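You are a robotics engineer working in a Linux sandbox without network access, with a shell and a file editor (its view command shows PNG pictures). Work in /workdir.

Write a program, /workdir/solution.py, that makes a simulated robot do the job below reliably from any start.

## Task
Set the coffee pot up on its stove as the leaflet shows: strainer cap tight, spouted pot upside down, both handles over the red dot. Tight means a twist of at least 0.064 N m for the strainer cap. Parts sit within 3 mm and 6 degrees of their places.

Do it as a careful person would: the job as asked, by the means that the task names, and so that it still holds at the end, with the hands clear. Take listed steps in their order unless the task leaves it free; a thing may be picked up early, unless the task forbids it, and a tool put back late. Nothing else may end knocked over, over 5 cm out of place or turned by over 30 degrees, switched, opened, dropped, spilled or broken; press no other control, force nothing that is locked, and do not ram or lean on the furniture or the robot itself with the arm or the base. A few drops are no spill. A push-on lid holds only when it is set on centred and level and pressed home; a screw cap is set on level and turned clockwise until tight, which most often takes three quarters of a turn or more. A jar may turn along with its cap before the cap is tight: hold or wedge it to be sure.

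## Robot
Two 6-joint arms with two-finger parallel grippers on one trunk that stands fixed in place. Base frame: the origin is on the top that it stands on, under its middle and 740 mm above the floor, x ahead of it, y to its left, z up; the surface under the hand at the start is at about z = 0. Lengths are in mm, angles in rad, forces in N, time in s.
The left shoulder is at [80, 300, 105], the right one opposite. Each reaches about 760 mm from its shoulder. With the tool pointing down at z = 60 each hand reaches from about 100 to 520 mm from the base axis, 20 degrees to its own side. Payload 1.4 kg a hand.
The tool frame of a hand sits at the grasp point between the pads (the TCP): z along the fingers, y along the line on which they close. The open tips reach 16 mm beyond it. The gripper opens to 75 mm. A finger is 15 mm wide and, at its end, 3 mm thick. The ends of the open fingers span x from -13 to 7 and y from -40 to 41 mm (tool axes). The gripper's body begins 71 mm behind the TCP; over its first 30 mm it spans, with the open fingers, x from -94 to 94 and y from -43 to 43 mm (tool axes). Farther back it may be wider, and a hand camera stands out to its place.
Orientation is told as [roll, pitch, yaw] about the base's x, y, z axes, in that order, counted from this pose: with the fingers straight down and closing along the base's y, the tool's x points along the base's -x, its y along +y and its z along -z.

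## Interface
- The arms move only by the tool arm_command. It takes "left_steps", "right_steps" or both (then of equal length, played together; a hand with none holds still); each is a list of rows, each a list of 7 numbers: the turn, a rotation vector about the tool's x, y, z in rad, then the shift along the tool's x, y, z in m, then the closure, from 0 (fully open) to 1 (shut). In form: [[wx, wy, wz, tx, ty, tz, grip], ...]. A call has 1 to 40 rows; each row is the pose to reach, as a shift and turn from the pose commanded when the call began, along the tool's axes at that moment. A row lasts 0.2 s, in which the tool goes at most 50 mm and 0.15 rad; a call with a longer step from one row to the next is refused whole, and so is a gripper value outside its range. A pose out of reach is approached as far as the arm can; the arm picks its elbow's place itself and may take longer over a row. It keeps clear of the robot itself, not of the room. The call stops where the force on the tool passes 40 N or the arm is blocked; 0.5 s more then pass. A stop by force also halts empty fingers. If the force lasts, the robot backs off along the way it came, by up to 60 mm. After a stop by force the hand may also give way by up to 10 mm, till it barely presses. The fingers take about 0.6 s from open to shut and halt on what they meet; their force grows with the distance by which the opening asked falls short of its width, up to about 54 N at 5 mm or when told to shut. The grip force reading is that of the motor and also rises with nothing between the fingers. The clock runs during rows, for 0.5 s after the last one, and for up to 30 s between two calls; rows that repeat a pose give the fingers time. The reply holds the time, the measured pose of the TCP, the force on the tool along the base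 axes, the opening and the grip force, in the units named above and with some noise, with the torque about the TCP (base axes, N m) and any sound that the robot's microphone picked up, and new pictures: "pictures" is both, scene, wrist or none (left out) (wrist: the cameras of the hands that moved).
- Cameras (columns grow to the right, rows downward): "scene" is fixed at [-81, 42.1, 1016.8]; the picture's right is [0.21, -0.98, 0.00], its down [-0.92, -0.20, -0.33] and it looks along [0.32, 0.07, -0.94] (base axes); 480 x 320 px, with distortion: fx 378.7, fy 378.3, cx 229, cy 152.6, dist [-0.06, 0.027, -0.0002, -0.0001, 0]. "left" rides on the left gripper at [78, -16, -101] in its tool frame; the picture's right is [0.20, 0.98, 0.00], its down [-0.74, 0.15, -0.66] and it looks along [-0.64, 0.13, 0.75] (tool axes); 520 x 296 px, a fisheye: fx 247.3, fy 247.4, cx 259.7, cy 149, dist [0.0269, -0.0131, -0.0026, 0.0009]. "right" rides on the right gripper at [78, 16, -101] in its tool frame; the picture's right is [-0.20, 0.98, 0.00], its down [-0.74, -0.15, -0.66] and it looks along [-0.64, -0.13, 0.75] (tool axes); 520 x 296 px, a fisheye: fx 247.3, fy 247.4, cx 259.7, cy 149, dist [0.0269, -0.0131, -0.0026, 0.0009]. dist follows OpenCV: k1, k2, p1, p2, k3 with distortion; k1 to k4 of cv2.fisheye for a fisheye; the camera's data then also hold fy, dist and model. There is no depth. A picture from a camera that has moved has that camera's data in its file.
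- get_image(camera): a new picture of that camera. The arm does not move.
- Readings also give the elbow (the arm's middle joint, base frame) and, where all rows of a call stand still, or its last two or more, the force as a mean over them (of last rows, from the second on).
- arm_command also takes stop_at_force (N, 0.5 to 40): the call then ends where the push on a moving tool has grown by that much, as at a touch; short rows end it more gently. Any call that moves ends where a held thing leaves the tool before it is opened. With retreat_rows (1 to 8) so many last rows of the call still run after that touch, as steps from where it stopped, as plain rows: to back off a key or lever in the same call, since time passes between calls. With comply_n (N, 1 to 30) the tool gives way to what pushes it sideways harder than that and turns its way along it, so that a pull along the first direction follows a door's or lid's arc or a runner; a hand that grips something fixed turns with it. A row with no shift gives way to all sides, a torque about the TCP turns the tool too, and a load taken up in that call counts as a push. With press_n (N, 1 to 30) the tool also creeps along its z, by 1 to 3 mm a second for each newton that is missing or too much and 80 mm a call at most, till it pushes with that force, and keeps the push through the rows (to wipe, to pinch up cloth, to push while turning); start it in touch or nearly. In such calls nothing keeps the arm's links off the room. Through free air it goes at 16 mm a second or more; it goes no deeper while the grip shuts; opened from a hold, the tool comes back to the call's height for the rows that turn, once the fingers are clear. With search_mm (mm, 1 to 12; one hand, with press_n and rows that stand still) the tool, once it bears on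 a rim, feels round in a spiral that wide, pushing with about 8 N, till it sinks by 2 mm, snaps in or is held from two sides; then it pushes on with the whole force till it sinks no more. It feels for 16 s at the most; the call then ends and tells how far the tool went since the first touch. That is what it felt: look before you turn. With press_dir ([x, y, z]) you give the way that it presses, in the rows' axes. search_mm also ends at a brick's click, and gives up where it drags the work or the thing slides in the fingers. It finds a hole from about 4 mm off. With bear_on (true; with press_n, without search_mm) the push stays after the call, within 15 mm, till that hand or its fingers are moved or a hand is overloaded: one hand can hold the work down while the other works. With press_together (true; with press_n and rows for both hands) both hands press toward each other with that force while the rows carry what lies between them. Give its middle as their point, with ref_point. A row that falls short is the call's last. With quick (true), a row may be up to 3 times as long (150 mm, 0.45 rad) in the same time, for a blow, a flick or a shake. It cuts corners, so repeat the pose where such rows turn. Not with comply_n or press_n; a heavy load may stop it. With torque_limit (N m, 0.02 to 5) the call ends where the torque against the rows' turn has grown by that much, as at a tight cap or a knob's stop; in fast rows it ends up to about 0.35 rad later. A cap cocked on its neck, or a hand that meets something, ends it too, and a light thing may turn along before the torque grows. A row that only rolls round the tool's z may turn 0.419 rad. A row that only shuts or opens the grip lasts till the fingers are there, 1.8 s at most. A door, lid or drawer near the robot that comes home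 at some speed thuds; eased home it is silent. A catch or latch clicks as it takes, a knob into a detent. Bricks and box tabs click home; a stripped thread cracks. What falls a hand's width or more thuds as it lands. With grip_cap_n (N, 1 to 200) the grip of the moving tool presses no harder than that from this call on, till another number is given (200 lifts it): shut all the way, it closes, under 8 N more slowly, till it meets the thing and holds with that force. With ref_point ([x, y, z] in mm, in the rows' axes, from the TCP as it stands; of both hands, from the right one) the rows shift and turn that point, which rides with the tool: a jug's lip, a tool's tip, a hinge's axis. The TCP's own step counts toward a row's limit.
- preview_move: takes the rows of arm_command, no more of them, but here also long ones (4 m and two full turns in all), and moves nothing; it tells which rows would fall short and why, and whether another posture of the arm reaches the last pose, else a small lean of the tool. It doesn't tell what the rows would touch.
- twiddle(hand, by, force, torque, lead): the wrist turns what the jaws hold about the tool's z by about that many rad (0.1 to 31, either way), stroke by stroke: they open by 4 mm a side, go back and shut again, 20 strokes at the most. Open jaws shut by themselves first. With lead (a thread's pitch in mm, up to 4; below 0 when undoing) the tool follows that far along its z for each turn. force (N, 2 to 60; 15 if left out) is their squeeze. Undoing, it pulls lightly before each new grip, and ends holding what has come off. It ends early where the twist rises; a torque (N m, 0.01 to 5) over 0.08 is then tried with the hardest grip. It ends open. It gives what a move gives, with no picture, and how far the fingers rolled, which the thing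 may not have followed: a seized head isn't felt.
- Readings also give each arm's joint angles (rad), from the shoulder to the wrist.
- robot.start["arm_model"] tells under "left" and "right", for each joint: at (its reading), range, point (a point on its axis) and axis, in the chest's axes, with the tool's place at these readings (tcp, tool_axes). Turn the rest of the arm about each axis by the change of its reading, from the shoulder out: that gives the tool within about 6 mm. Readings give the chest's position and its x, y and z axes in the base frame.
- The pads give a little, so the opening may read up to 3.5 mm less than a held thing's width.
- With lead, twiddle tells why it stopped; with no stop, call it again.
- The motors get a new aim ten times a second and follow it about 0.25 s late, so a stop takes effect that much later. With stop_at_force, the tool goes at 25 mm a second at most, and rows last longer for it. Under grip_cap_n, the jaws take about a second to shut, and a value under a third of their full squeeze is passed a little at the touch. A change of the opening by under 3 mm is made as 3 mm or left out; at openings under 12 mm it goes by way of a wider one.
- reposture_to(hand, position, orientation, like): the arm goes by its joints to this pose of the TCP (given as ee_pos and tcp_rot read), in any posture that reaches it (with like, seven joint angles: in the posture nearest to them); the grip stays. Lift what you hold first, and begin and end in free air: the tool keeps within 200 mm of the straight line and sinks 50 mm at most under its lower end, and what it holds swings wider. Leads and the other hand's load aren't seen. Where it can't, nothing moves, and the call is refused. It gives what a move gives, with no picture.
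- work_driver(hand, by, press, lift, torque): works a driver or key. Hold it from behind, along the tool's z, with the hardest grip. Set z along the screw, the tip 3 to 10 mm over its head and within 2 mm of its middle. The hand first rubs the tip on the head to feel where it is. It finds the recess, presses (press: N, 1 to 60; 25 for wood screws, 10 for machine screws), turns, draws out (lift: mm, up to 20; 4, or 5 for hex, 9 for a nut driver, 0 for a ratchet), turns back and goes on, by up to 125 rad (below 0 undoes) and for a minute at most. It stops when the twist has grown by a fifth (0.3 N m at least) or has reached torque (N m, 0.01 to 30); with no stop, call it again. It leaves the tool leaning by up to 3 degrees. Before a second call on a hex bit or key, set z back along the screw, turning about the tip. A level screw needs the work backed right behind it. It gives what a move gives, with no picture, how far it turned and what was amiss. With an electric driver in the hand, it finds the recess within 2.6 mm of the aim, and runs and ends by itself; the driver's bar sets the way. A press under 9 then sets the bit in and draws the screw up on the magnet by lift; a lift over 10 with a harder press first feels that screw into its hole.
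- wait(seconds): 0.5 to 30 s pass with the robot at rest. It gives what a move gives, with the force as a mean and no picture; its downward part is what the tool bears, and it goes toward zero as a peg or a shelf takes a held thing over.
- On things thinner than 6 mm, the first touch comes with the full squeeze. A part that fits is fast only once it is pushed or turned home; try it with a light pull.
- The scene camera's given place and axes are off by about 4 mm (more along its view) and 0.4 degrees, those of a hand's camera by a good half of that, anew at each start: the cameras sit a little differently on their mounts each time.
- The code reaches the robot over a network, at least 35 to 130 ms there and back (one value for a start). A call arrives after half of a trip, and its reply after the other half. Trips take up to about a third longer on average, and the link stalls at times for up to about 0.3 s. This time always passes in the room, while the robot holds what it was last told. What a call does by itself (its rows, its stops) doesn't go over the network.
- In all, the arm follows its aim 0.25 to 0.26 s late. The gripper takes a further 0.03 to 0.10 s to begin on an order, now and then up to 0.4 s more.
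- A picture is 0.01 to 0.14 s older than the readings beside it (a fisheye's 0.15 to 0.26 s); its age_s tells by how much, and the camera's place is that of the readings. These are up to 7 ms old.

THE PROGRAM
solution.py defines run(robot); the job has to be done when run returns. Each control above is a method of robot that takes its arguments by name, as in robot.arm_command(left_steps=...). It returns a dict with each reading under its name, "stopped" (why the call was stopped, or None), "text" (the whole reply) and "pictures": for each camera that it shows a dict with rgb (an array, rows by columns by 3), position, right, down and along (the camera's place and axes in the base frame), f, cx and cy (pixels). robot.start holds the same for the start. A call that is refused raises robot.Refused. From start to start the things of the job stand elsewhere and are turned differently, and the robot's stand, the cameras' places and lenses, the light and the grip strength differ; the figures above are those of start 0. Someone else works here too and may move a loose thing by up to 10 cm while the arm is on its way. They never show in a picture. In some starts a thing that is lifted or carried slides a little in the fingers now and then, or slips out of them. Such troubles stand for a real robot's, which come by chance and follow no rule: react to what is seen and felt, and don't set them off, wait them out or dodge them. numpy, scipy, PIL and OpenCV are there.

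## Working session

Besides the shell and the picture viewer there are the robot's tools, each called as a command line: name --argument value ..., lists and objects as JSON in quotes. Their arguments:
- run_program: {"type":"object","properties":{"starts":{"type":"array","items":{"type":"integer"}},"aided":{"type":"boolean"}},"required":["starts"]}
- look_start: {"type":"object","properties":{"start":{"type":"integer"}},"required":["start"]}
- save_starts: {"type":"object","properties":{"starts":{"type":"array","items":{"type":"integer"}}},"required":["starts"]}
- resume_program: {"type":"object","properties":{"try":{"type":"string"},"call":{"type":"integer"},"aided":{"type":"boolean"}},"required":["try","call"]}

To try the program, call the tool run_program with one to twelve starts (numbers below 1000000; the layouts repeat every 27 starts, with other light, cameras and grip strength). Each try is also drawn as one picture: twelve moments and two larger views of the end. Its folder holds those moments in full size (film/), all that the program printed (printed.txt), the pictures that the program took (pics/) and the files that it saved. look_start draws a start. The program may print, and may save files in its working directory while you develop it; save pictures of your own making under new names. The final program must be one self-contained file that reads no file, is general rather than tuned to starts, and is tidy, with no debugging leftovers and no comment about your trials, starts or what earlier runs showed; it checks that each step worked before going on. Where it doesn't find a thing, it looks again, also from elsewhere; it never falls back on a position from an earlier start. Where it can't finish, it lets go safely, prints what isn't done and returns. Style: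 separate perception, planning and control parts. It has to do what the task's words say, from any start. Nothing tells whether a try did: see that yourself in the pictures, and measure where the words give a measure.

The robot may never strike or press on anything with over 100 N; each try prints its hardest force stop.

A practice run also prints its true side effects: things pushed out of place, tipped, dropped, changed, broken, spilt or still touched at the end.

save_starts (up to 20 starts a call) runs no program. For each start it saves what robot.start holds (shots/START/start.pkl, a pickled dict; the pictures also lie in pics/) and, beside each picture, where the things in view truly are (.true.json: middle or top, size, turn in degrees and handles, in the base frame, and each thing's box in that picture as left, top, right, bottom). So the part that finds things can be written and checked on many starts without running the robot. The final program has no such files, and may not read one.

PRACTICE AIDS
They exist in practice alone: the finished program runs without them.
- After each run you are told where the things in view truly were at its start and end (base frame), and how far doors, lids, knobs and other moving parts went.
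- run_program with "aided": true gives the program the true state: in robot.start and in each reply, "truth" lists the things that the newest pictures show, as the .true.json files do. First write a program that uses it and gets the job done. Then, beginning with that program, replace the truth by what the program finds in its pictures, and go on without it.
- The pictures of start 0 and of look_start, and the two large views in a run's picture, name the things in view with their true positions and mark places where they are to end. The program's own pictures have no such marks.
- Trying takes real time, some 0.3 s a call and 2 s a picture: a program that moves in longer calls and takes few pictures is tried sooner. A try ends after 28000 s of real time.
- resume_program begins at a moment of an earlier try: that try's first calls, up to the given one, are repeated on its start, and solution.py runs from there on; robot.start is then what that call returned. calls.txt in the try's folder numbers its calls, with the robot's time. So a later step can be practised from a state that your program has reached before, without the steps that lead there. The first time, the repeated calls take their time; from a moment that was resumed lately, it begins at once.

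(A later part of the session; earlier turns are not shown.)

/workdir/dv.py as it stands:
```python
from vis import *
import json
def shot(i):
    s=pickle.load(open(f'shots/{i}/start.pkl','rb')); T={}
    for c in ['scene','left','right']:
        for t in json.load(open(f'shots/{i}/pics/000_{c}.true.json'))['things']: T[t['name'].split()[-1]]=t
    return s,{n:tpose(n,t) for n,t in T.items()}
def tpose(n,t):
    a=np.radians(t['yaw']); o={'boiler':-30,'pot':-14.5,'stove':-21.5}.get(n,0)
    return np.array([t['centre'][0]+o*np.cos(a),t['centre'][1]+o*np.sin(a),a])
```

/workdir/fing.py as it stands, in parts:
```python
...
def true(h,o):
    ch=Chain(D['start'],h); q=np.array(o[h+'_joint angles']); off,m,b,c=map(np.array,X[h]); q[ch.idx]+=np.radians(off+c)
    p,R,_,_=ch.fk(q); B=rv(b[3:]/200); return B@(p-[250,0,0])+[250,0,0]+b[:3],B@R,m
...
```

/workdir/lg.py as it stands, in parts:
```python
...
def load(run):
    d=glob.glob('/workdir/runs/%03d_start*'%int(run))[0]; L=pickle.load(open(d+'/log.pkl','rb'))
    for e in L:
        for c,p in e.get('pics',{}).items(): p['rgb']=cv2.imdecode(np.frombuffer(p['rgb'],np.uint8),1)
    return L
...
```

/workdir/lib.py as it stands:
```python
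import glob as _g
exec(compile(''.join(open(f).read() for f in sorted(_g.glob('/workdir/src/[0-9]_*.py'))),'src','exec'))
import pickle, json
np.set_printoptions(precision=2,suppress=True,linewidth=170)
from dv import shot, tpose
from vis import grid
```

```bash
cd /workdir && cat src/7_control.py src/8_job.py; cat lg.py t_err.py
```

```text
# ======================================================================================
# Control
# ======================================================================================

# The most that a row moves: the TCP in mm, the tool and any joint in rad.
BRISK, CARRYING, GENTLE = (38, 0.125, 0.16), (22, 0.08, 0.11), (5, 0.04, 0.04)
JOINT_STIFFNESS = np.array([80.0, 80.0, 80.0, 10.0, 10.0, 10.0])
MAX_ROWS = 40


class Lag:
    """How far each joint stays behind its command: by a bias, and by friction against its way."""

    def __init__(self):
        self.values = np.column_stack([[0, 0, 0.004, 0, 0, 0], [0.005, 0.008, 0.012, 0.011, 0.005, 0.007]])
        self.covariances = np.tile(np.diag([0.004, 0.003]) ** 2, (6, 1, 1))

    def expected(self, ways):
        return self.values[:, 0] - ways * self.values[:, 1]

    def loosen(self, bias, friction=0.0):
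        self.covariances += np.diag([bias, friction]) ** 2

    def learn(self, ways, lags):
        for j in np.nonzero(ways)[0]:
            row = np.array([1.0, -ways[j]])
            shared = self.covariances[j] @ row
            gain = shared / (row @ shared + 0.0007 ** 2)
            self.values[j] += gain * np.clip(lags[j] - row @ self.values[j], -0.01, 0.01)
            self.covariances[j] -= np.outer(gain, shared)
        self.values[:, 1] = self.values[:, 1].clip(0.001, 0.03)


class Arm:
    """Drives one arm, so that its tool truly gets where it is sent."""

    def __init__(self, robot, eyes, hand):
        self.robot, self.eyes, self.world, self.hand = robot, eyes, eyes.world, hand
        self.lag = Lag()
        self.commanded = None
        self.closure = 0.0
        self.take(robot.start)

    @property
    def joints(self):
        return self.world.joints[self.hand]

    @property
    def tool(self):
        return self.world.pose_of(self.hand)

    @property
    def opening(self):
        return self.eyes.opening[self.hand]

    def take(self, reply):
        """Takes in the readings; the TCP's position is finer than the joint angles."""
        q = np.array(reply[f"{self.hand}_joint angles"], float)[MOVING_JOINTS]
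        miss = reply[f"{self.hand}_ee_pos"] - tool_pose(self.hand, q)[:3, 3]
        self.world.move_joints(self.hand, q + np.linalg.pinv(jacobian(self.hand, q)[:3]) @ miss)
        self.eyes.opening[self.hand] = float(reply[f"{self.hand}_gripper_width"])
        self.reply = reply

    def anchor(self):
        """Commands the pose that the arm has, so that its command is known."""
        self.commanded = tool_pose(self.hand, self.joints - self.lag.expected(0))
        angles = Rotation.from_matrix(self.commanded[:3, :3] @ DOWN).as_euler("xyz")
        self.take(self.robot.reposture_to(hand=self.hand, position=self.commanded[:3, 3].tolist(),
                                          orientation=angles.tolist()))

    def play(self, commands, closures=None, **options):
        """Sends joint commands as rows."""
        tools = [tool_pose(self.hand, q) for q in commands]
        closures = [self.closure] * len(tools) if closures is None else closures
        twists = [to_twist(inverse(self.commanded) @ tool) for tool in tools]
        rows = [[*map(float, twist[3:]), *map(float, twist[:3] / 1000), float(closure)]
                for twist, closure in zip(twists, closures)]
        self.take(self.robot.arm_command(**{f"{self.hand}_steps": rows}, **options))
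        self.commanded, self.closure = tools[-1], closures[-1]
        if self.reply["stopped"]:
            raise Trouble(f"the {self.hand} arm was stopped: {self.reply['stopped']}")

    def timed(self, waypoints, speed):
        """Splits joint waypoints into runs of rows, each with a soft start and end."""
        tools = [tool_pose(self.hand, q) for q in waypoints]
        twists = np.array([to_twist(inverse(a) @ b) for a, b in zip(tools, tools[1:])])
        steps = np.column_stack([norm(twists[:, :3]), norm(twists[:, 3:]), np.abs(np.diff(waypoints, axis=0)).max(1)])
        clock = np.concatenate([[0], np.cumsum((steps / speed).max(1) + 1e-6)])
        runs = int(max(clock[-1] / (MAX_ROWS - 8), norm(twists[:, 3:]).sum() / 2.8)) + 1
        length = clock[-1] / runs
        count = next(n for n in range(1, MAX_ROWS) if self.paces(n).sum() >= length)
        times = np.cumsum(self.paces(count)) * length / self.paces(count).sum()
        return [np.column_stack([np.interp(run * length + times, clock, joint) for joint in waypoints.T])
                for run in range(runs)]

    @staticmethod
    def paces(count):
        return np.minimum(np.minimum(np.arange(1, count + 1), np.arange(count, 0, -1)) / 3, 1)

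    def follow(self, tools, speed, is_free=True, push=0.0, look=False):
        """Goes through true poses of the tool. Each joint's command leads by its lag, then slackens."""
        waypoints = [self.world.joints_at(self.hand, tool) for tool in tools]
        if any(q is None for q in waypoints):
            raise Trouble(f"a pose is out of the {self.hand} arm's reach")
        runs = self.timed(np.array([self.joints, *waypoints]), speed)
        for run in runs:
            start, commands, ways = self.joints, [], np.zeros(6)
            turning_point = start.copy()
            for q in run:
                has_moved = (np.abs(q - turning_point) > 0.0004) | ((q - turning_point) * ways > 0)
                ways = np.where(has_moved, np.sign(q - turning_point), ways)
                turning_point = np.where(has_moved, q, turning_point)
                commands.append(q - self.lag.expected(ways) + self.push_offsets(q, push))
            slack = run[-1] - self.lag.expected(0)
            self.play(commands + [commands[-1], commands[-1], slack],
                      **({"pictures": "wrist"} if look and run is runs[-1] else {}))
            if is_free:
                self.lag.loosen(min(0.0004 + 0.004 * norm(run[-1] - start), 0.003), 0.0004)
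                self.lag.learn(ways, self.joints - commands[-1])

    def push_offsets(self, q, push):
        """The joint offsets that press the tool down with a force."""
        return -push * jacobian(self.hand, q)[2] / 1000 / JOINT_STIFFNESS

    def go(self, tool, speed=GENTLE, **options):
        self.follow(straight_line(self.tool, tool), speed, **options)

    def set_opening(self, opening, rows=3, **options):
        closures = np.linspace(self.closure, 1 - np.clip(opening / FULL_OPENING, 0, 1), rows + 1)[1:].tolist()
        self.play([self.joints - self.lag.expected(0)] * (rows + 2), closures + closures[-1:] * 2, **options)
        self.lag.loosen(0.002)

    def picture(self):
        """The hand's newest picture."""
        pictures = self.reply.get("pictures") or self.robot.get_image(camera=self.hand)["pictures"]
        self.reply = {}
        return self.eyes.prepare(self.hand, pictures[self.hand])


# ======================================================================================
# The job
# ======================================================================================

class Job:
    def __init__(self, robot):
        self.robot = robot
        self.world = World()
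        self.eyes = Eyes(self.world)
        self.arms = {hand: Arm(robot, self.eyes, hand) for hand in HANDS}
        self.checked = set()

    # --- getting about

    def space(self, hand, **options):
        return Space(self.eyes, hand, **options).mind_other_arm(self.eyes)

    def travel(self, hand, tool, margin=ROUTE_MARGIN, look=False):
        arm = self.arms[hand]
        speed = CARRYING if self.world.held_by(hand) else BRISK
        arm.follow(self.space(hand).route(arm.tool, tool, margin), speed, look=look)

    def park(self, hand, swing=0.5):
        """Draws an arm up and back, out of the other one's way."""
        space, arm = self.space(hand), self.arms[hand]
        poses = [from_polar(hand, (-MIRROR[hand] * turn, radius, 235, 0, 0.35, 0))
                 for turn in swing + np.array([0, -0.4, 0.4, -0.8, -1.2]) for radius in (215, 185)]
        tool = max(poses, key=lambda tool: min(space.clearance(tool), 40))
        if norm(to_twist(inverse(arm.tool) @ tool)) > 30:
            self.travel(hand, tool, 25)

    # --- looking

    def scan_scene(self, data=None):
        picture = self.eyes.prepare("scene", data or self.robot.get_image(camera="scene")["pictures"]["scene"])
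        if self.eyes.leaflet is None:
            self.eyes.find_leaflet(picture)
        self.eyes.scan(picture, 8)

    def look(self, hand, *first):
        """Takes a picture and fits what it shows. Returns the picture and which things were found."""
        picture, seen = self.arms[hand].picture(), set()
        for name in dict.fromkeys([*first, *self.world.things()]):
            is_sure = np.trace(self.world.doubt(name, (hand, "camera"))[:3, :3]) < 8 ** 2
            is_loose = name in first and self.world.parent[name] is None
            if ((is_sure or name in first and not is_loose) and (name in first or name in self.checked)
                    and self.eyes.follow(hand, picture, name) or is_loose and self.eyes.seek(hand, picture, name)):
                seen.add(name)
        return picture, seen

    def view(self, hand, name, turn=0.0, margin=25):
        """Goes to look at a thing from close by. Returns the picture if it was found."""
        point = carry(self.world.pose_of(name), (0, 0, THINGS[name].height / 2))
        tool = best_view(self.space(hand), point, margin, turn)
        if tool is None:
            return None
        self.travel(hand, tool, margin, look=True)
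        picture, seen = self.look(hand, name)
        return picture if name in seen else None

    def nearest_hand(self, name):
        return min(HANDS, key=lambda hand: norm(self.world.pose_of(name)[:3, 3] - FOOT[hand]))

    def survey(self):
        """Finds all things, sees each from close by, and so learns the arms' errors."""
        self.scan_scene(self.robot.start["pictures"]["scene"])
        for hand in HANDS:
            self.arms[hand].anchor()
            self.park(hand)
        self.scan_scene()
        mottle = {}
        for hand in HANDS:
            for turn in (0, 1.2, -1.2):
                if self.view(hand, "stove", turn, 35):
                    self.checked.add("stove")
            for name in self.world.things():
                if name != "stove" and self.nearest_hand(name) == hand:
                    picture = self.view(hand, name)
                    if picture:
                        self.checked.add(name)
                        if name in CANS:
                            mottle[name] = self.eyes.unevenness(picture, name)
            self.park(hand)
        print("mottle", mottle, self.checked)
        if mottle["pot"] > mottle["boiler"]:
            places = [self.world.pose_of(name) for name in CANS]
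            for name, place in zip(CANS, places[::-1]):
                self.world.put(name, None, place, spread_of(2, 0.05, 0.0005, 0.2))

    # --- handling

    def seat_of(self, name):
        return self.world.pose_of("stove") @ pose((0, 0, PARTS[name].seat))

    def pick(self, name, hand, hold):
        arm, world, part = self.arms[hand], self.world, PARTS[name]
        hold_yaw = yaw_of(world.pose_of(name)) 

        def grasp():
            place = world.pose_of(name)
            return upright(*place[:2, 3], 0, yaw_of(place) if THINGS[name].has_yaw else hold_yaw) @ hold

        self.travel(hand, backed_off(grasp(), TransferPlanner.HOVER), look=True)
        if name not in self.look(hand, name)[1]:
            raise Trouble(f"the {name} is not where it was")
        arm.go(backed_off(grasp(), THINGS[name].height - part.tip_height + 12), CARRYING, look=True)
        self.look(hand, name)
        arm.go(grasp(), look=True)
        self.look(hand, name)
        arm.go(grasp())
        world.hand_over(name, hand)
        arm.set_opening(part.width + 6, 2)
        arm.set_opening(part.width - 10, 4, pictures="wrist")
        world.loosen(name, spread_of(1.5, 0.5, 0.015, 0.03))
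        self.look(hand, name)
        arm.go(raised(arm.tool, TransferPlanner.LIFT), look=True)
        world.loosen(name, spread_of(0.5, 0.5, 0.015, 0.01))
        self.look(hand, name)

    def put_on(self, name, hand, goal):
        arm, world, part = self.arms[hand], self.world, PARTS[name]
        turn = inverse(self.seat_of(name)) @ goal

        def tool_at(height):
            return raised(self.seat_of(name), height) @ turn @ inverse(world.value[name])

        self.travel(hand, tool_at(part.entry + 14), look=True)
        world.loosen(name, spread_of(0.5, 0.5, 0.015, 0.01))
        self.look(hand, "stove", name)
        heights = [part.entry + 8, part.entry + 4, part.entry + 2, *np.linspace(part.entry - 4, 0, int(part.entry / 15) + 2)]
        for height in heights:
            arm.go(tool_at(height), look=True, is_free=height > part.entry)
            self.look(hand, "stove", name)
            print(name, "height %.1f" % height, "miss", to_twist(inverse(self.seat_of(name) @ turn) @ world.pose_of(name)).round(3))
        world.hand_over(name, "stove")
        arm.set_opening(part.width + 6, 4)
        world.loosen(name, spread_of(0.7, 1.5, 0.015, 0.02))
        arm.go(raised(arm.tool, max(part.entry - 10, 0) * (name == "burner") + THINGS[name].height - part.tip_height + 12))
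        arm.set_opening(FULL_OPENING, 1, pictures="wrist")
        self.look(hand, "stove", name)

    def run(self):
        self.survey()
        for name in PARTS:
            checkpoint(self, name)
            transfer, is_direct = TransferPlanner(self.eyes, name).plan(self.seat_of(name), lambda: [])
            self.park(other_hand(transfer.hand))
            self.pick(name, transfer.hand, transfer.hold)
            checkpoint(self, name + " held")
            self.put_on(name, transfer.hand, transfer.goal)
        for hand in HANDS:
            self.park(hand)


def run(robot):
    try:
        Job(robot).run()
    except Trouble as trouble:
        print("Not done:", trouble)
from lib import *
import glob,sys
def load(run):
    d=glob.glob('/workdir/runs/%03d_start*'%int(run))[0]; L=pickle.load(open(d+'/log.pkl','rb'))
    for e in L:
        for c,p in e.get('pics',{}).items(): p['rgb']=cv2.imdecode(np.frombuffer(p['rgb'],np.uint8),1)
    return L
def calls(L): return {e['n']:e for e in L if 'reply' in e}
def looks(L): return {e['n']:e for e in L if e['call']=='look'}
def truth(e):
    out={}
    for t in e['reply'].get('truth') or []:
        n=t['name'].split()[-1]; out[n]=np.r_[tpose(n,t)[:2],t['foot_top_z'],t['yaw'],t['tilt']]
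    return out
def rebuild(L,n,which='after'):
    k=looks(L)[n]; w=World(); w.__dict__.update({a:(dict(b) if isinstance(b,dict) else b.copy()) for a,b in k['before'].items()})
    if which=='after': w.__dict__.update({a:dict(b) for a,b in k['after'].items()})
    e=Eyes(w); e.opening=dict(k['opening']); e.leaflet=k['leaflet']; h=k['hand']
    return w,e,h,e.prepare(h,calls(L)[n]['pics'][h])
def draw(L,n,scale=1,over=True):
    c=calls(L)[n]; im=cv2.resize(list(c['pics'].values())[0]['rgb'][...,::-1],None,fx=scale,fy=scale,interpolation=cv2.INTER_CUBIC).copy()
    if n in looks(L) and over:
        w,e,h,p=rebuild(L,n)
        for name in w.things():
            g=w.relative(name,(h,'camera'))[0]; o=e.outline_of(name,p,g)
            for u in p.pixels(carry(g,o.points)): cv2.circle(im,tuple(int(x) for x in ((u+.5)*scale-.5)*8),8 if scale>1 else 5,(0,255,0),-1,cv2.LINE_AA,3)
    cv2.putText(im,str(n),(40,20),0,.6,(255,0,255),2); return im
if __name__=='__main__':
    L=load(sys.argv[1]); ns=[int(x) for x in sys.argv[2].split(',')]; sc=float(sys.argv[3]) if len(sys.argv)>3 else 1
    for n in ns: print(n,{k:v.round(0).tolist() for k,v in truth(calls(L)[n]).items() if k!='leaflet'} if len(sys.argv)>4 else '')
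    cv2.imwrite('v/a.png',grid([draw(L,n,sc) for n in ns],3 if sc<=1 else 2))
from lg import *
L=load(sys.argv[1]); C=calls(L); a,b=int(sys.argv[2]),int(sys.argv[3])
for n,k in looks(L).items():
    if not a<=n<=b: continue
    w=World(); w.__dict__.update(k['after']); T=truth(C[n]); out='%3d'%n
    if 'stove' not in T: continue
    S=upright(*T['stove'][:2],0,radians(T['stove'][4])); Se=w.pose_of('stove')
    for name in w.things():
        if name=='stove' or name not in T or (w.parent[name] is None): continue
        h=THINGS[name].height/2
        e=carry(inverse(Se)@w.pose_of(name),[0,0,h]); t=carry(inverse(S),[*T[name][:2],T[name][2:4].mean()])
        out+=' | %s %5.1f %5.1f %5.1f t%.1f/%d'%(name[:3],*(e-t),np.degrees(tilt_of(w.pose_of(name))),T[name][5])
    print(out)
```

```bash
cd /workdir && ls runs runs/010_start1 && cat runs/010_start1/printed.txt | cut -c1-220 | sed -n 1,200p
```

```text
runs:
002_start1
004_start0
005_start26
006_start26
007_start26
010_start1
011_start1

runs/010_start1:
calls.txt
film
film.png
log.pkl
pics
printed.txt
solution.py
#2   move l to [249. 403. 235.] err [-1.   2.3  0.5] dq [-6. -4.  2. -4.  5. -7.] w74.9
#4   move r to [ 249. -403.  235.] err [-2.1  0.3  0.8] dq [ 4. -1. -4. 10. 10.  2.] w74.9
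#6   move l to [136. 105. 138.] err [-1.6 -0.  -0.5] dq [ 1. -2.  4. -2. -7.  2.] w74.9
#6 look l stove | sto s0.90 n112 x3 | miss 
#7   move l to [120.  71. 139.] err [-0.3  0.2 -0.4] dq [ 3.  9. -6.  8.  4.  1.] w74.9
#7 look l stove | sto s0.96 n135 x6 | miss 
#8   move l to [174.  97. 139.] err [0.7 0.8 0.1] dq [-4. -0. -0.  0.  0.  5.] w74.9
#8 look l stove | sto s0.89 n133 x1 | miss 
#9   move l to [250.  83. 127.] err [-4.2 -2.1 -1.3] dq [11. -2.  7. -3. -9.  1.] w74.9
#9 look l boiler | boi s0.97 n64 x3 | sto s0.73 n26 x1 | miss 
#10   move l to [243. 263. 139.] err [-0.5  0.3  3. ] dq [-1. -7. -7.  8.  0. -0.] w74.9
#10 look l basket | bas s0.94 n67 x2 | sto s0.89 n111 x4 | boi s1.00 n15 x2 | miss 
#11   move l to [411. 309. 112.] err [ 3.  -0.6  1.2] dq [  1.   4. -13.  -1.  -1.   6.] w74.9
#11 look l cap | cap s0.80 n64 x1 | miss 
#12   move l to [249. 403. 235.] err [-0.8  3.1 -1.8] dq [-14.   1.   8.  -7.  -4. -16.] w74.9
#13   move r to [138.  23. 130.] err [2.  2.3 1.9] dq [ -9.  -3.  -4.  -7. -14. -14.] w74.9
#13 look r stove | sto s0.92 n129 x7 | boi s0.92 n76 x5 | bas s1.00 n41 x0 | miss 
#14   move r to [178.  29. 130.] err [ 0.3  0.9 -0.2] dq [ 2.  2. -1. -4.  6. 10.] w74.9
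#14 look r stove | sto s0.89 n141 x5 | boi s0.91 n88 x15 | bas s1.00 n37 x0 | miss 
#15   move r to [122.  32. 130.] err [-2.9 -1.5 -3. ] dq [  2.   4.   7.   2. -14.  -4.] w74.9
#15 look r stove | sto s0.97 n123 x1 | boi s1.00 n15 x0 | bas s1.00 n70 x0 | miss 
#16   move r to [ 318. -133.  117.] err [3.  1.  2.8] dq [ 2. -5. -7. -5.  8.  2.] w74.9
#16 look r burner | bur s1.00 n32 x0 | boi s0.95 n88 x10 | miss 
#17   move r to [ 163. -109.  127.] err [-3.1  0.3  0.6] dq [  5.   1.  -4.   8. -10.  -2.] w74.9
#17 look r pot | pot s0.97 n76 x4 | sto s0.87 n46 x2 | bur s1.00 n32 x4 | boi s0.91 n75 x7 | miss 
#19   move r to [ 249. -403.  235.] err [-1.6 -2.8 -5.6] dq [ -2. -15.  37. -27.  14.   3.] w74.9
mottle {'boiler': np.float64(0.05368758760103593), 'pot': np.float64(0.005958305732634582)} {'pot', 'cap', 'stove', 'basket', 'boiler', 'burner'}
#19 checkpoint burner
#20   move r to [ 324. -119.   97.] err [ 0.9 -1.  -7.1] dq [ -1.  11.  16. -20.   3.  -9.] w74.9
#20 look r burner | bur s1.00 n32 x0 | boi s0.95 n37 x0 | miss 
#21   move r to [ 342. -116.   51.] err [ 1.   1.4 -5.3] dq [  2.  19.  -1. -10.  -2.  -3.] w74.9
#21 look r burner | bur s0.16 n32 x0 | bur s1.00 n15 x0 | boi s1.00 n11 x1 | miss 
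#22   move r to [ 269. -149.   28.] err [-1.2  1.9 -1.3] dq [ -1.   4.   2.  -4. -15.   1.] w74.9
#22 look r burner | bur s1.00 n32 x3 | boi s0.49 n39 x5 | pot s1.00 n29 x2 | miss 
#23   move r to [ 270. -150.   28.] err [ 0.5 -0.4 -0.2] dq [-0.  1.  0. -1.  4. -1.] w74.9
#25 look r burner | bur s0.88 n32 x0 | boi s0.44 n36 x3 | pot s1.00 n25 x4 | miss 
#26   move r to [ 271. -151.   53.] err [-1.1 -1.9  0.5] dq [-2. -4.  1.  8.  0. -5.] w42.4
#26 look r burner | bur s0.94 n32 x0 | boi s0.98 n45 x2 | pot s0.68 n31 x19 | miss 
#26 checkpoint burner held
#27   move r to [153.  73. 108.] err [-1.  -3.1 -2.4] dq [ 1. -3. 12. -1.  6.  9.] w42.4
#27 look r stove,burner | sto s0.90 n71 x1 | bur s0.88 n32 x0 | boi s0.89 n53 x2 | bas s0.93 n14 x0 | miss 
#28   move r to [153.  73. 102.] err [-0.8 -0.8 -0.3] dq [ 2.  3. -4.  9.  1. -3.] w42.4
#28 look r stove,burner | sto s0.83 n71 x10 | bur s0.91 n32 x0 | boi s0.86 n49 x4 | bas s0.75 n16 x0 | miss 
burner height 61.0 miss [-0.96 -0.43 60.83 -0.01  0.01  0.  ]
#29   move r to [153.  73.  98.] err [ 0.1 -1.1 -2. ] dq [ 1.  2.  4. -1.  4.  1.] w42.4
#29 look r stove,burner | sto s0.83 n65 x1 | bur s0.84 n32 x0 | boi s0.70 n61 x1 | miss 
burner height 57.0 miss [-0.97  0.1  55.17 -0.    0.01 -0.  ]
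#30   move r to [153.  73.  96.] err [-0.9 -0.4 -0.3] dq [ 1. -1.  2.  1. -3. -5.] w42.4
#30 look r stove,burner | sto s0.85 n65 x3 | bur s0.91 n32 x0 | boi s0.68 n59 x1 | bas s1.00 n13 x0 | miss 
burner height 55.0 miss [ 0.28  0.5  54.98 -0.   -0.    0.01]
#31   move r to [153.  73.  90.] err [0.6 0.2 0.8] dq [-2. -1. -0. -1. -3. -1.] w42.4
#31 look r stove,burner | sto s0.84 n61 x10 | bur s0.84 n32 x0 | boi s0.69 n58 x1 | miss 
burner height 49.0 miss [ 0.29  0.26 49.98  0.   -0.   -0.  ]
#32   move r to [153.  73.  78.] err [0.2 0.5 0.7] dq [-2.  3. -7.  6. -4.  0.] w42.4
#32 look r stove,burner | sto s0.81 n53 x4 | bur s0.91 n32 x0 | boi s0.62 n55 x1 | miss 
burner height 36.8 miss [ 0.75  0.04 37.92  0.01  0.   -0.  ]
#33   move r to [153.  73.  66.] err [0.  1.3 0.5] dq [-1.  1. -3. -2. -5. -1.] w42.4
#33 look r stove,burner | sto s0.88 n51 x1 | bur s0.91 n32 x0 | boi s0.62 n52 x1 | miss 
burner height 24.5 miss [ 1.46  0.19 25.56  0.   -0.    0.  ]
#34   move r to [153.  73.  53.] err [-1.5  1.8  1.5] dq [ 3.  2. -8.  5. -4.  2.] w42.4
#34 look r stove,burner | sto s0.89 n64 x2 | bur s0.72 n32 x0 | boi s0.54 n48 x0 | miss 
burner height 12.2 miss [ 1.73  1.22 13.87  0.   -0.    0.  ]
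#35   move r to [153.  73.  41.] err [0.3 0.9 1.9] dq [ -2.   4. -13.  12.  -5.   1.] w42.4
#35 look r stove,burner | sto s0.83 n87 x15 | bur s0.72 n32 x0 | boi s0.55 n47 x1 | miss 
burner height 0.0 miss [ 1.04 -0.74  2.19  0.01  0.   -0.  ]
#37   move r to [155.  75. 113.] err [2.3 1.7 1.6] dq [-5.  3. -8.  0. -2. -4.] w49.7
#38 look r stove,burner | sto s0.83 n86 x3 | bur s0.78 n32 x1 | boi s0.88 n48 x0 | miss 
#38 checkpoint boiler
#40   move r to [ 249. -403.  235.] err [-1.  -0.6 -4.9] dq [-10. -17.  35. -26.  -8.  -6.] w74.6
#41   move l to [286.  51. 123.] err [ 0.7 -0.   2.4] dq [ 1. -3. -6.  3.  6.  4.] w74.9
#41 look l boiler | boi s1.00 n73 x1 | sto s0.82 n34 x3 | pot s0.48 n52 x9 | miss 
#42   move l to [287.  47.  88.] err [-0.6 -1.  -1.5] dq [ 5.  4.  1. -4.  3.  2.] w74.9
#42 look l boiler | boi s0.96 n76 x1 | sto s0.82 n38 x2 | bur s0.77 n13 x1 | pot s0.07 n40 x5 | miss 
#43   move l to [289.  42.  48.] err [-1.   1.8  1.2] dq [ 0. -3.  1.  7.  2. -3.] w74.9
#43 look l boiler | boi s0.82 n67 x4 | sto s0.80 n35 x2 | pot s0.15 n40 x12 | miss 
#44   move l to [289.  42.  48.] err [-0.4 -0.2 -0.4] dq [ 1. -1.  2. -3. -1. -1.] w74.9
#46 look l boiler | boi s0.87 n47 x0 | sto s0.82 n33 x0 | pot s0.23 n57 x9 | miss 
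#47   move l to [288.  42.  73.] err [-0.   0.3 -6.1] dq [-0. 14.  6. -8. -0. -0.] w54.9
#47 look l boiler | boi s0.87 n47 x0 | sto s0.83 n35 x0 | pot s0.33 n49 x6 | miss 
#47 checkpoint boiler held
#48   move l to [152.  75. 129.] err [ 0.4 -0.1  0.7] dq [-5.  2. -2. -0. -7. -7.] w54.9
#48 look l stove,boiler | sto s1.00 n37 x1 | boi s0.87 n46 x0 | bas s1.00 n47 x0 | miss 
#49   move l to [152.  75. 123.] err [-0.7 -0.2  0.4] dq [ 4. -5.  3. -3.  3.  5.] w54.9
#49 look l stove,boiler | sto s0.97 n36 x0 | boi s0.78 n46 x0 | bas s0.98 n46 x0 | pot s0.32 n22 x2 | miss 
boiler height 20.0 miss [-0.56  0.42 20.55 -0.    0.01  0.  ]
#50   move l to [152.  75. 119.] err [-0.7  0.5 -0.1] dq [ 2. -4.  4. -2.  1.  2.] w54.9
#50 look l stove,boiler | sto s0.94 n34 x0 | boi s0.85 n47 x0 | bas s0.93 n45 x0 | cap s0.94 n47 x6 | pot s0.50 n30 x1 | miss 
boiler height 16.0 miss [ 0.24  0.43 15.63 -0.01  0.    0.  ]
#51   move l to [152.  75. 117.] err [ 0.7 -0.7 -0.1] dq [ 2.  3. -3. -1.  5.  0.] w54.9
#51 look l stove,boiler | sto s0.94 n35 x1 | boi s0.83 n47 x0 | bas s0.91 n43 x1 | cap s0.76 n45 x0 | pot s0.57 n30 x1 | miss 
boiler height 14.0 miss [-1.24 -0.13 13.64 -0.   -0.   -0.  ]
#52   move l to [152.  75. 111.] err [-0.4 -0.4  0.3] dq [ 3.  2. -3.  3.  2.  3.] w54.9
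#52 look l stove,boiler | sto s0.89 n35 x0 | boi s0.94 n47 x0 | bas s0.95 n42 x0 | cap s0.95 n43 x1 | pot s0.59 n29 x0 | miss 
boiler height 8.0 miss [ 0.    0.57  8.33 -0.   -0.   -0.  ]
#53   move l to [152.  75. 103.] err [-0.1 -0.4  0.4] dq [ 2.  1. -3.  1.  1.  1.] w54.9
#53 look l stove,boiler | sto s0.91 n35 x1 | boi s0.91 n47 x0 | bas s0.92 n36 x1 | cap s0.75 n36 x0 | pot s0.59 n29 x0 | miss 
boiler height 0.0 miss [-0.71  0.55  0.53  0.    0.   -0.  ]
#55   move l to [152.  74. 144.] err [-0.6  0.9  0.5] dq [ 1.  1. -3.  7.  1. -1.] w62.4
#56 look l stove,boiler | sto s0.83 n29 x2 | boi s0.96 n75 x1 | bas s0.98 n61 x2 | pot s0.86 n35 x1 | miss 
#56 checkpoint basket
#57   move l to [241. 249. 142.] err [-0.6  0.6  0.8] dq [-1. -8.  2. -1.  2.  6.] w74.9
#57 look l basket | bas s0.97 n68 x0 | cap s0.88 n64 x0 | miss 
#58   move l to [260. 249.  95.] err [-0.2  0.1 -0.2] dq [-0.  1. -1.  1. -1. -4.] w74.9
#58 look l basket | bas s0.99 n67 x1 | cap s0.78 n64 x1 | miss 
#59   move l to [269. 249.  73.] err [ 0.6 -1.3 -1.1] dq [ 6. 11. -3.  0.  2.  1.] w74.9
#59 look l basket | bas s1.00 n67 x3 | cap s0.73 n64 x2 | miss 
#60   move l to [269. 249.  73.] err [ 1.4 -0.5  1. ] dq [ 2. -4.  0. -6.  2.  1.] w74.9
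#62 look l basket | bas s0.97 n59 x1 | cap s0.88 n40 x1 | miss 
#63   move l to [270. 247.  99.] err [-1.3  1.8 -0.6] dq [-6. -7.  7.  1. -0. -5.] w48.9
#63 look l basket | bas s1.00 n59 x0 | cap s1.00 n17 x0 | miss 
#63 checkpoint basket held
#64   move l to [152.  76. 203.] err [ 2.7 -0.6  0.5] dq [ -8.  13. -13.  10.   1.  -2.] w48.9
#64 look l stove,basket | bas s0.98 n59 x0 | boi s0.86 n35 x0 | pot s0.79 n24 x0 | miss {'stove'}
#65   move l to [152.  76. 197.] err [-1.7 -0.6 -0.8] dq [ 6.  0.  3. -1. -2. -1.] w48.9
#65 look l stove,basket | bas s0.98 n59 x0 | boi s0.85 n33 x3 | pot s0.88 n16 x0 | miss {'stove'}
basket height 59.0 miss [-1.18 -2.42 57.98 -0.    0.   -0.01]
#66   move l to [152.  76. 192.] err [0.2 0.3 0.3] dq [-1. -2.  0. -0. -0. -1.] w48.9
#66 look l stove,basket | bas s0.97 n59 x0 | boi s0.85 n34 x1 | pot s0.78 n18 x1 | miss {'stove'}
basket height 55.0 miss [ 0.1  -0.33 55.29 -0.   -0.    0.  ]
#67   move l to [152.  76. 190.] err [ 1.4 -0.3 -0.3] dq [-5.  1.  1. -3.  0. -0.] w48.9
#67 look l stove,basket | bas s0.98 n59 x0 | boi s0.70 n33 x2 | pot s0.58 n19 x1 | miss {'stove'}
basket height 53.0 miss [ 1.19  1.35 52.6   0.   -0.    0.01]
#68   move l to [152.  76. 184.] err [-0.3 -0.2  0.7] dq [-0. -0. -2.  1. -3.  0.] w48.9
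#68 look l stove,basket | sto s0.83 n12 x0 | bas s0.95 n59 x0 | boi s0.26 n34 x6 | pot s0.54 n26 x2 | miss 
basket height 47.0 miss [-0.52 -0.9  48.13 -0.   -0.   -0.  ]
#69   move l to [152.  76. 172.] err [-1.  -0.6 -0.1] dq [ 6.  1. -0.  0.  3.  6.] w48.9
#69 look l stove,basket | bas s1.00 n59 x0 | boi s0.79 n34 x5 | pot s0.92 n24 x1 | miss {'stove'}
basket height 35.2 miss [ 1.44 -0.88 35.6   0.   -0.01  0.  ]
#70   move l to [152.  76. 161.] err [-0.1 -0.7  0.5] dq [ 2. -3.  1. -5.  0. -2.] w48.9
#70 look l stove,basket | bas s0.98 n59 x0 | boi s0.81 n36 x1 | pot s1.00 n15 x0 | miss {'stove'}
basket height 23.5 miss [ 1.76 -0.77 24.4   0.   -0.01 -0.01]
#71   move l to [152.  76. 149.] err [ 0.1 -1.4  1.3] dq [ 4. -5. -0. -7.  3.  4.] w48.9
#71 look l stove,basket | bas s1.00 n59 x0 | boi s0.81 n37 x2 | pot s0.31 n13 x2 | miss {'stove'}
basket height 11.8 miss [ 1.57 -0.93 12.72 -0.   -0.01  0.  ]
#72   move l to [152.  76. 138.] err [-0.1 -1.8  3.1] dq [  5.  -0. -11.   3.   2.  -0.] w48.9
#72 look l stove,basket | sto s1.00 n16 x2 | bas s0.90 n59 x0 | boi s0.33 n33 x7 | pot s0.22 n18 x0 | miss 
basket height 0.0 miss [ 0.84 -0.9   2.74  0.   -0.01 -0.01]
#74   move l to [151.  75. 164.] err [ 0.6 -0.8  1.2] dq [-1. -7.  3. -8.  0. -0.] w52.8
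#75 look l stove,basket | bas s0.93 n67 x1 | boi s0.91 n23 x5 | pot s0.70 n66 x10 | miss {'stove'}
#75 checkpoint cap
#76   move l to [411. 303.  89.] err [-1.  -4.7 -0.3] dq [13. -7.  9. -2.  2.  6.] w74.9
#76 look l cap | cap s0.83 n64 x2 | miss 
#77   move l to [431. 303.  40.] err [2.3 1.3 1.3] dq [-5.  2. -7.  2. -4. -4.] w74.9
#77 look l cap | cap s0.81 n64 x4 | miss 
#78   move l to [439. 303.  20.] err [-0.1  0.9  1. ] dq [-3. -1. -4.  8. -3. -3.] w74.9
#78 look l cap | cap s0.75 n64 x4 | miss 
#79   move l to [439. 303.  20.] err [-1.   0.3 -1. ] dq [ 0.  0.  4. -0.  3.  2.] w74.9
#81 look l cap | cap s0.97 n39 x1 | miss 
#82   move l to [437. 304.  44.] err [ 1.5 -0.4 -3.9] dq [ 1. 14. -3. -2.  1. -0.] w49.4
#82 look l cap | cap s0.44 n39 x0 | miss {'cap'}
#82 checkpoint cap held
#83   move l to [154.  79. 165.] err [ 1.2 -1.  -0.3] dq [-1. -4.  5. -7.  2.  2.] w49.4
#83 look l stove,cap | sto s0.67 n21 x1 | cap s0.79 n39 x0 | bas s0.71 n41 x6 | pot s0.82 n17 x0 | miss 
#84   move l to [154.  79. 158.] err [-0.1  1.   0.1] dq [-3. -4.  3.  0. -2.  1.] w49.4
#84 look l stove,cap | sto s0.64 n22 x1 | cap s0.75 n40 x0 | bas s0.80 n30 x2 | pot s1.00 n14 x0 | miss 
cap height 18.0 miss [-0.69 -0.72 17.7   0.   -0.    0.  ]
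#85   move l to [154.  79. 154.] err [-0.1 -0.6  0.7] dq [ 2.  5. -7.  5.  1. -0.] w49.4
#85 look l stove,cap | sto s0.73 n22 x1 | cap s0.75 n40 x0 | bas s0.74 n19 x2 | pot s1.00 n11 x0 | miss 
cap height 14.0 miss [ 0.88 -0.06 14.4  -0.    0.   -0.  ]
#86   move l to [154.  79. 152.] err [ 0.3 -0.8 -1.2] dq [ 1.  5.  1. -4.  1.  2.] w49.4
#86 look l stove,cap | sto s0.78 n23 x0 | cap s0.82 n40 x0 | bas s0.89 n19 x0 | miss 
cap height 12.0 miss [ 0.61  0.21 10.58 -0.    0.    0.  ]
#87   move l to [154.  79. 146.] err [-0.  -0.9  4.4] dq [  2.  -6. -11.   5.   0.  -0.] w49.4
#87 look l stove,cap | sto s0.83 n23 x1 | cap s0.80 n40 x0 | bas s0.95 n19 x0 | miss 
cap height 6.0 miss [ 0.97  0.12 10.31  0.01 -0.01 -0.  ]
#88   move l to [154.  79. 140.] err [ 0.3 -0.7 10.4] dq [ -2. -18. -24.  15.  -2.  -2.] w49.4
#88 look l stove,cap | sto s0.68 n22 x2 | cap s0.78 n40 x0 | bas s0.95 n19 x0 | pot s0.82 n11 x1 | miss 
cap height 0.0 miss [ 1.17  0.19 10.75  0.02 -0.02 -0.  ]
#89 STOP/SOUND None ['heard: thud']
#90   move l to [154.  79. 173.] err [-0.3 -0.4  1.4] dq [ 1.  3. -7.  5. -1. -0.] w56.9
#91 look l stove,cap | sto s0.67 n18 x0 | cap s0.05 n64 x1 | bas s0.26 n19 x1 | pot s1.00 n40 x2 | miss {'cap'}
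#91 checkpoint pot
#92   move l to [168. -58. 116.] err [-1.8  0.2  2.9] dq [ 3. -9.  5. -2. -3. -1.] w74.9
#92 look l pot | pot s0.93 n70 x4 | sto s0.90 n50 x2 | bas s0.35 n17 x4 | cap s0.00 n43 x0 | miss 
#93   move l to [180. -60.  86.] err [-0.4  0.3  1. ] dq [ 2. -2. -1.  1.  2.  2.] w74.9
#93 look l pot | pot s0.92 n73 x9 | sto s0.94 n48 x0 | boi s0.38 n13 x11 | miss 
#94   move l to [195. -64.  47.] err [1.1 0.4 1.1] dq [-2.  2. -7.  5.  3.  1.] w74.9
#94 look l pot | pot s0.72 n67 x6 | sto s0.84 n43 x3 | bur s0.08 n12 x1 | miss 
#95   move l to [195. -63.  47.] err [ 0.8 -0.1 -1.3] dq [-2.  6. -4.  2. -1. -2.] w74.9
#97 look l pot | pot s0.96 n46 x1 | sto s0.88 n43 x1 | bur s0.00 n12 x0 | miss 
#98   move l to [196. -64.  71.] err [-0.6  2.5 -6. ] dq [ 0.  9. 10. -5.  0. -2.] w55.1
#98 look l pot | pot s1.00 n47 x0 | sto s0.93 n41 x3 | miss 
#98 checkpoint pot held
#100   move l to [153.  76. 195.] err [ 0.5 -0.2  2.2] dq [-2.  1. -9.  0. -7. -8.] w55.1
#100 look l stove,pot | pot s0.92 n48 x0 | miss {'stove'}
#101   move l to [153.  76. 189.] err [-0.7  1.9  0.6] dq [ -1. -11.   7.  -0.  -0.  -0.] w55.1
#101 look l stove,pot | pot s0.98 n48 x0 | miss {'stove'}
pot height 25.0 miss [ 1.92  0.47 25.67 -0.    0.01  0.  ]
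#102   move l to [153.  76. 185.] err [ 0.1 -0.6 -1.3] dq [ 1.  7. -1.  1. -1. -1.] w55.1
#102 look l stove,pot | sto s0.88 n16 x0 | pot s0.96 n49 x1 | miss 
pot height 21.0 miss [-0.46  0.35 19.24  0.   -0.01  0.  ]
#103   move l to [153.  77. 183.] err [-0.7 -0.1 -0.1] dq [ 4.  2. -2.  2.  3.  3.] w55.1
#103 look l stove,pot | sto s0.88 n16 x0 | pot s1.00 n49 x0 | miss 
pot height 19.0 miss [ 0.06  0.74 18.7  -0.   -0.    0.  ]
#104   move l to [153.  77. 177.] err [-0.1  0.6  0.7] dq [-1.  0. -3.  4.  0.  4.] w55.1
#104 look l stove,pot | sto s0.76 n17 x0 | pot s0.96 n49 x0 | miss 
pot height 13.0 miss [ 0.2   0.36 13.66  0.    0.    0.01]
#105   move l to [153.  77. 171.] err [0.1 0.8 0.3] dq [-2. -5.  3. -1.  0.  2.] w55.1
#105 look l stove,pot | sto s0.72 n18 x1 | pot s0.90 n49 x0 | miss 
pot height 6.5 miss [ 0.77 -0.14  6.7   0.    0.    0.01]
```

```bash
cd /workdir && python3 lg.py 10 79,80,82,83,84,86,87,88,91 1 && cat lib.py && cat shots/1/pics/000_scene.true.json | head -80
```

```text
79 
80 
82 
83 
84 
86 
87 
88 
91 Traceback (most recent call last):
  File "/workdir/lg.py", line 31, in <module>
    cv2.imwrite('v/a.png',grid([draw(L,n,sc) for n in ns],3 if sc<=1 else 2))
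                                ~~~~^^^^^^^^
  File "/workdir/lg.py", line 21, in draw
    c=calls(L)[n]; im=cv2.resize(list(c['pics'].values())[0]['rgb'][...,::-1],None,fx=scale,fy=scale,interpolation=cv2.INTER_CUBIC).copy()
                                      ~^^^^^^^^
KeyError: 'pics'
```

```bash
cd /workdir && python3 lg.py 10 78,81,83,86,87,88 2 t && cat lib.py && python3 -c "
import json;print(json.dumps(json.load(open('shots/1/pics/000_scene.true.json')))[:3000])"
```

```text
78 {'stove': [146.0, 71.0, 0.0, 67.0, 98.0, 0.0], 'burner': [146.0, 72.0, 16.0, 40.0, 34.0, 0.0], 'boiler': [144.0, 71.0, 56.0, 116.0, 96.0, 0.0], 'basket': [144.0, 71.0, 66.0, 134.0, 52.0, 0.0], 'pot': [185.0, -68.0, 0.0, 60.0, 165.0, 0.0], 'cap': [442.0, 293.0, 0.0, 13.0, -19.0, 0.0]}
81 {'stove': [146.0, 71.0, 0.0, 67.0, 98.0, 0.0], 'burner': [146.0, 72.0, 16.0, 40.0, 34.0, 0.0], 'boiler': [144.0, 71.0, 56.0, 116.0, 96.0, 0.0], 'basket': [144.0, 71.0, 66.0, 134.0, 52.0, 0.0], 'pot': [185.0, -68.0, 0.0, 60.0, 165.0, 0.0], 'cap': [442.0, 295.0, 0.0, 13.0, -19.0, 0.0]}
83 {'stove': [146.0, 71.0, 0.0, 67.0, 98.0, 0.0], 'burner': [146.0, 72.0, 16.0, 40.0, 34.0, 0.0], 'boiler': [144.0, 71.0, 56.0, 116.0, 96.0, 0.0], 'basket': [144.0, 71.0, 66.0, 134.0, 52.0, 0.0], 'pot': [185.0, -68.0, 0.0, 60.0, 165.0, 0.0], 'cap': [147.0, 68.0, 145.0, 159.0, -120.0, 1.0]}
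86 {'stove': [146.0, 71.0, 0.0, 67.0, 98.0, 0.0], 'burner': [146.0, 72.0, 16.0, 40.0, 34.0, 0.0], 'boiler': [144.0, 71.0, 56.0, 116.0, 96.0, 0.0], 'basket': [144.0, 71.0, 66.0, 134.0, 52.0, 0.0], 'pot': [185.0, -68.0, 0.0, 60.0, 165.0, 0.0], 'cap': [146.0, 68.0, 132.0, 147.0, -120.0, 2.0]}
87 {'stove': [146.0, 71.0, 0.0, 67.0, 98.0, 0.0], 'burner': [146.0, 72.0, 16.0, 40.0, 34.0, 0.0], 'boiler': [144.0, 71.0, 56.0, 116.0, 96.0, 0.0], 'basket': [144.0, 71.0, 66.0, 134.0, 52.0, 0.0], 'pot': [185.0, -68.0, 0.0, 60.0, 165.0, 0.0], 'cap': [146.0, 68.0, 133.0, 147.0, -120.0, 1.0]}
88 {'stove': [146.0, 71.0, 0.0, 67.0, 98.0, 0.0], 'burner': [146.0, 72.0, 16.0, 40.0, 34.0, 0.0], 'boiler': [144.0, 71.0, 56.0, 116.0, 96.0, 0.0], 'basket': [144.0, 71.0, 66.0, 134.0, 52.0, 0.0], 'pot': [185.0, -68.0, 0.0, 60.0, 165.0, 0.0], 'cap': [145.0, 68.0, 134.0, 147.0, -120.0, 0.0]}
import glob as _g
exec(compile(''.join(open(f).read() for f in sorted(_g.glob('/workdir/src/[0-9]_*.py'))),'src','exec'))
import pickle, json
np.set_printoptions(precision=2,suppress=True,linewidth=170)
from dv import shot, tpose
from vis import grid
{"time_s": 0.0, "things": [{"name": "spirit stove", "centre": [143.0, 92.0, 34.0], "size": [153.0, 104.0, 67.0], "yaw": 98.0, "tilt": 0, "foot_top_z": [0.0, 67.0], "box": [156, 162, 209, 200]}, {"name": "brass burner", "centre": [341.0, -121.0, 12.0], "size": [44.0, 44.0, 24.0], "yaw": -50.0, "tilt": 0, "foot_top_z": [0.0, 24.0], "box": [255, 131, 269, 145]}, {"name": "water boiler", "centre": [291.0, 65.0, 30.0], "size": [116.0, 56.0, 60.0], "yaw": 70.0, "tilt": 0, "foot_top_z": [0.0, 60.0], "box": [187, 125, 219, 153]}, {"name": "coffee basket", "centre": [266.0, 242.0, 34.0], "size": [56.0, 56.0, 68.0], "yaw": 114.0, "tilt": 0, "foot_top_z": [0.0, 68.0], "box": [137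, 122, 157, 143]}, {"name": "spouted pot", "centre": [171.0, -64.0, 30.0], "size": [147.0, 56.0, 60.0], "yaw": 165.0, "tilt": 0, "foot_top_z": [0.0, 60.0], "box": [221, 163, 245, 204]}, {"name": "strainer cap", "centre": [442.0, 293.0, 6.0], "size": [51.0, 51.0, 13.0], "yaw": -19.0, "tilt": 0, "foot_top_z": [0.0, 13.0], "box": [143, 78, 158, 93]}, {"name": "leaflet", "centre": [612.0, 154.0, 133.0], "size": [420.0, 193.0, 265.0], "yaw": -87.0, "tilt": 0, "foot_top_z": [0.0, 265.0], "box": [128, -20, 272, 85]}]}
```

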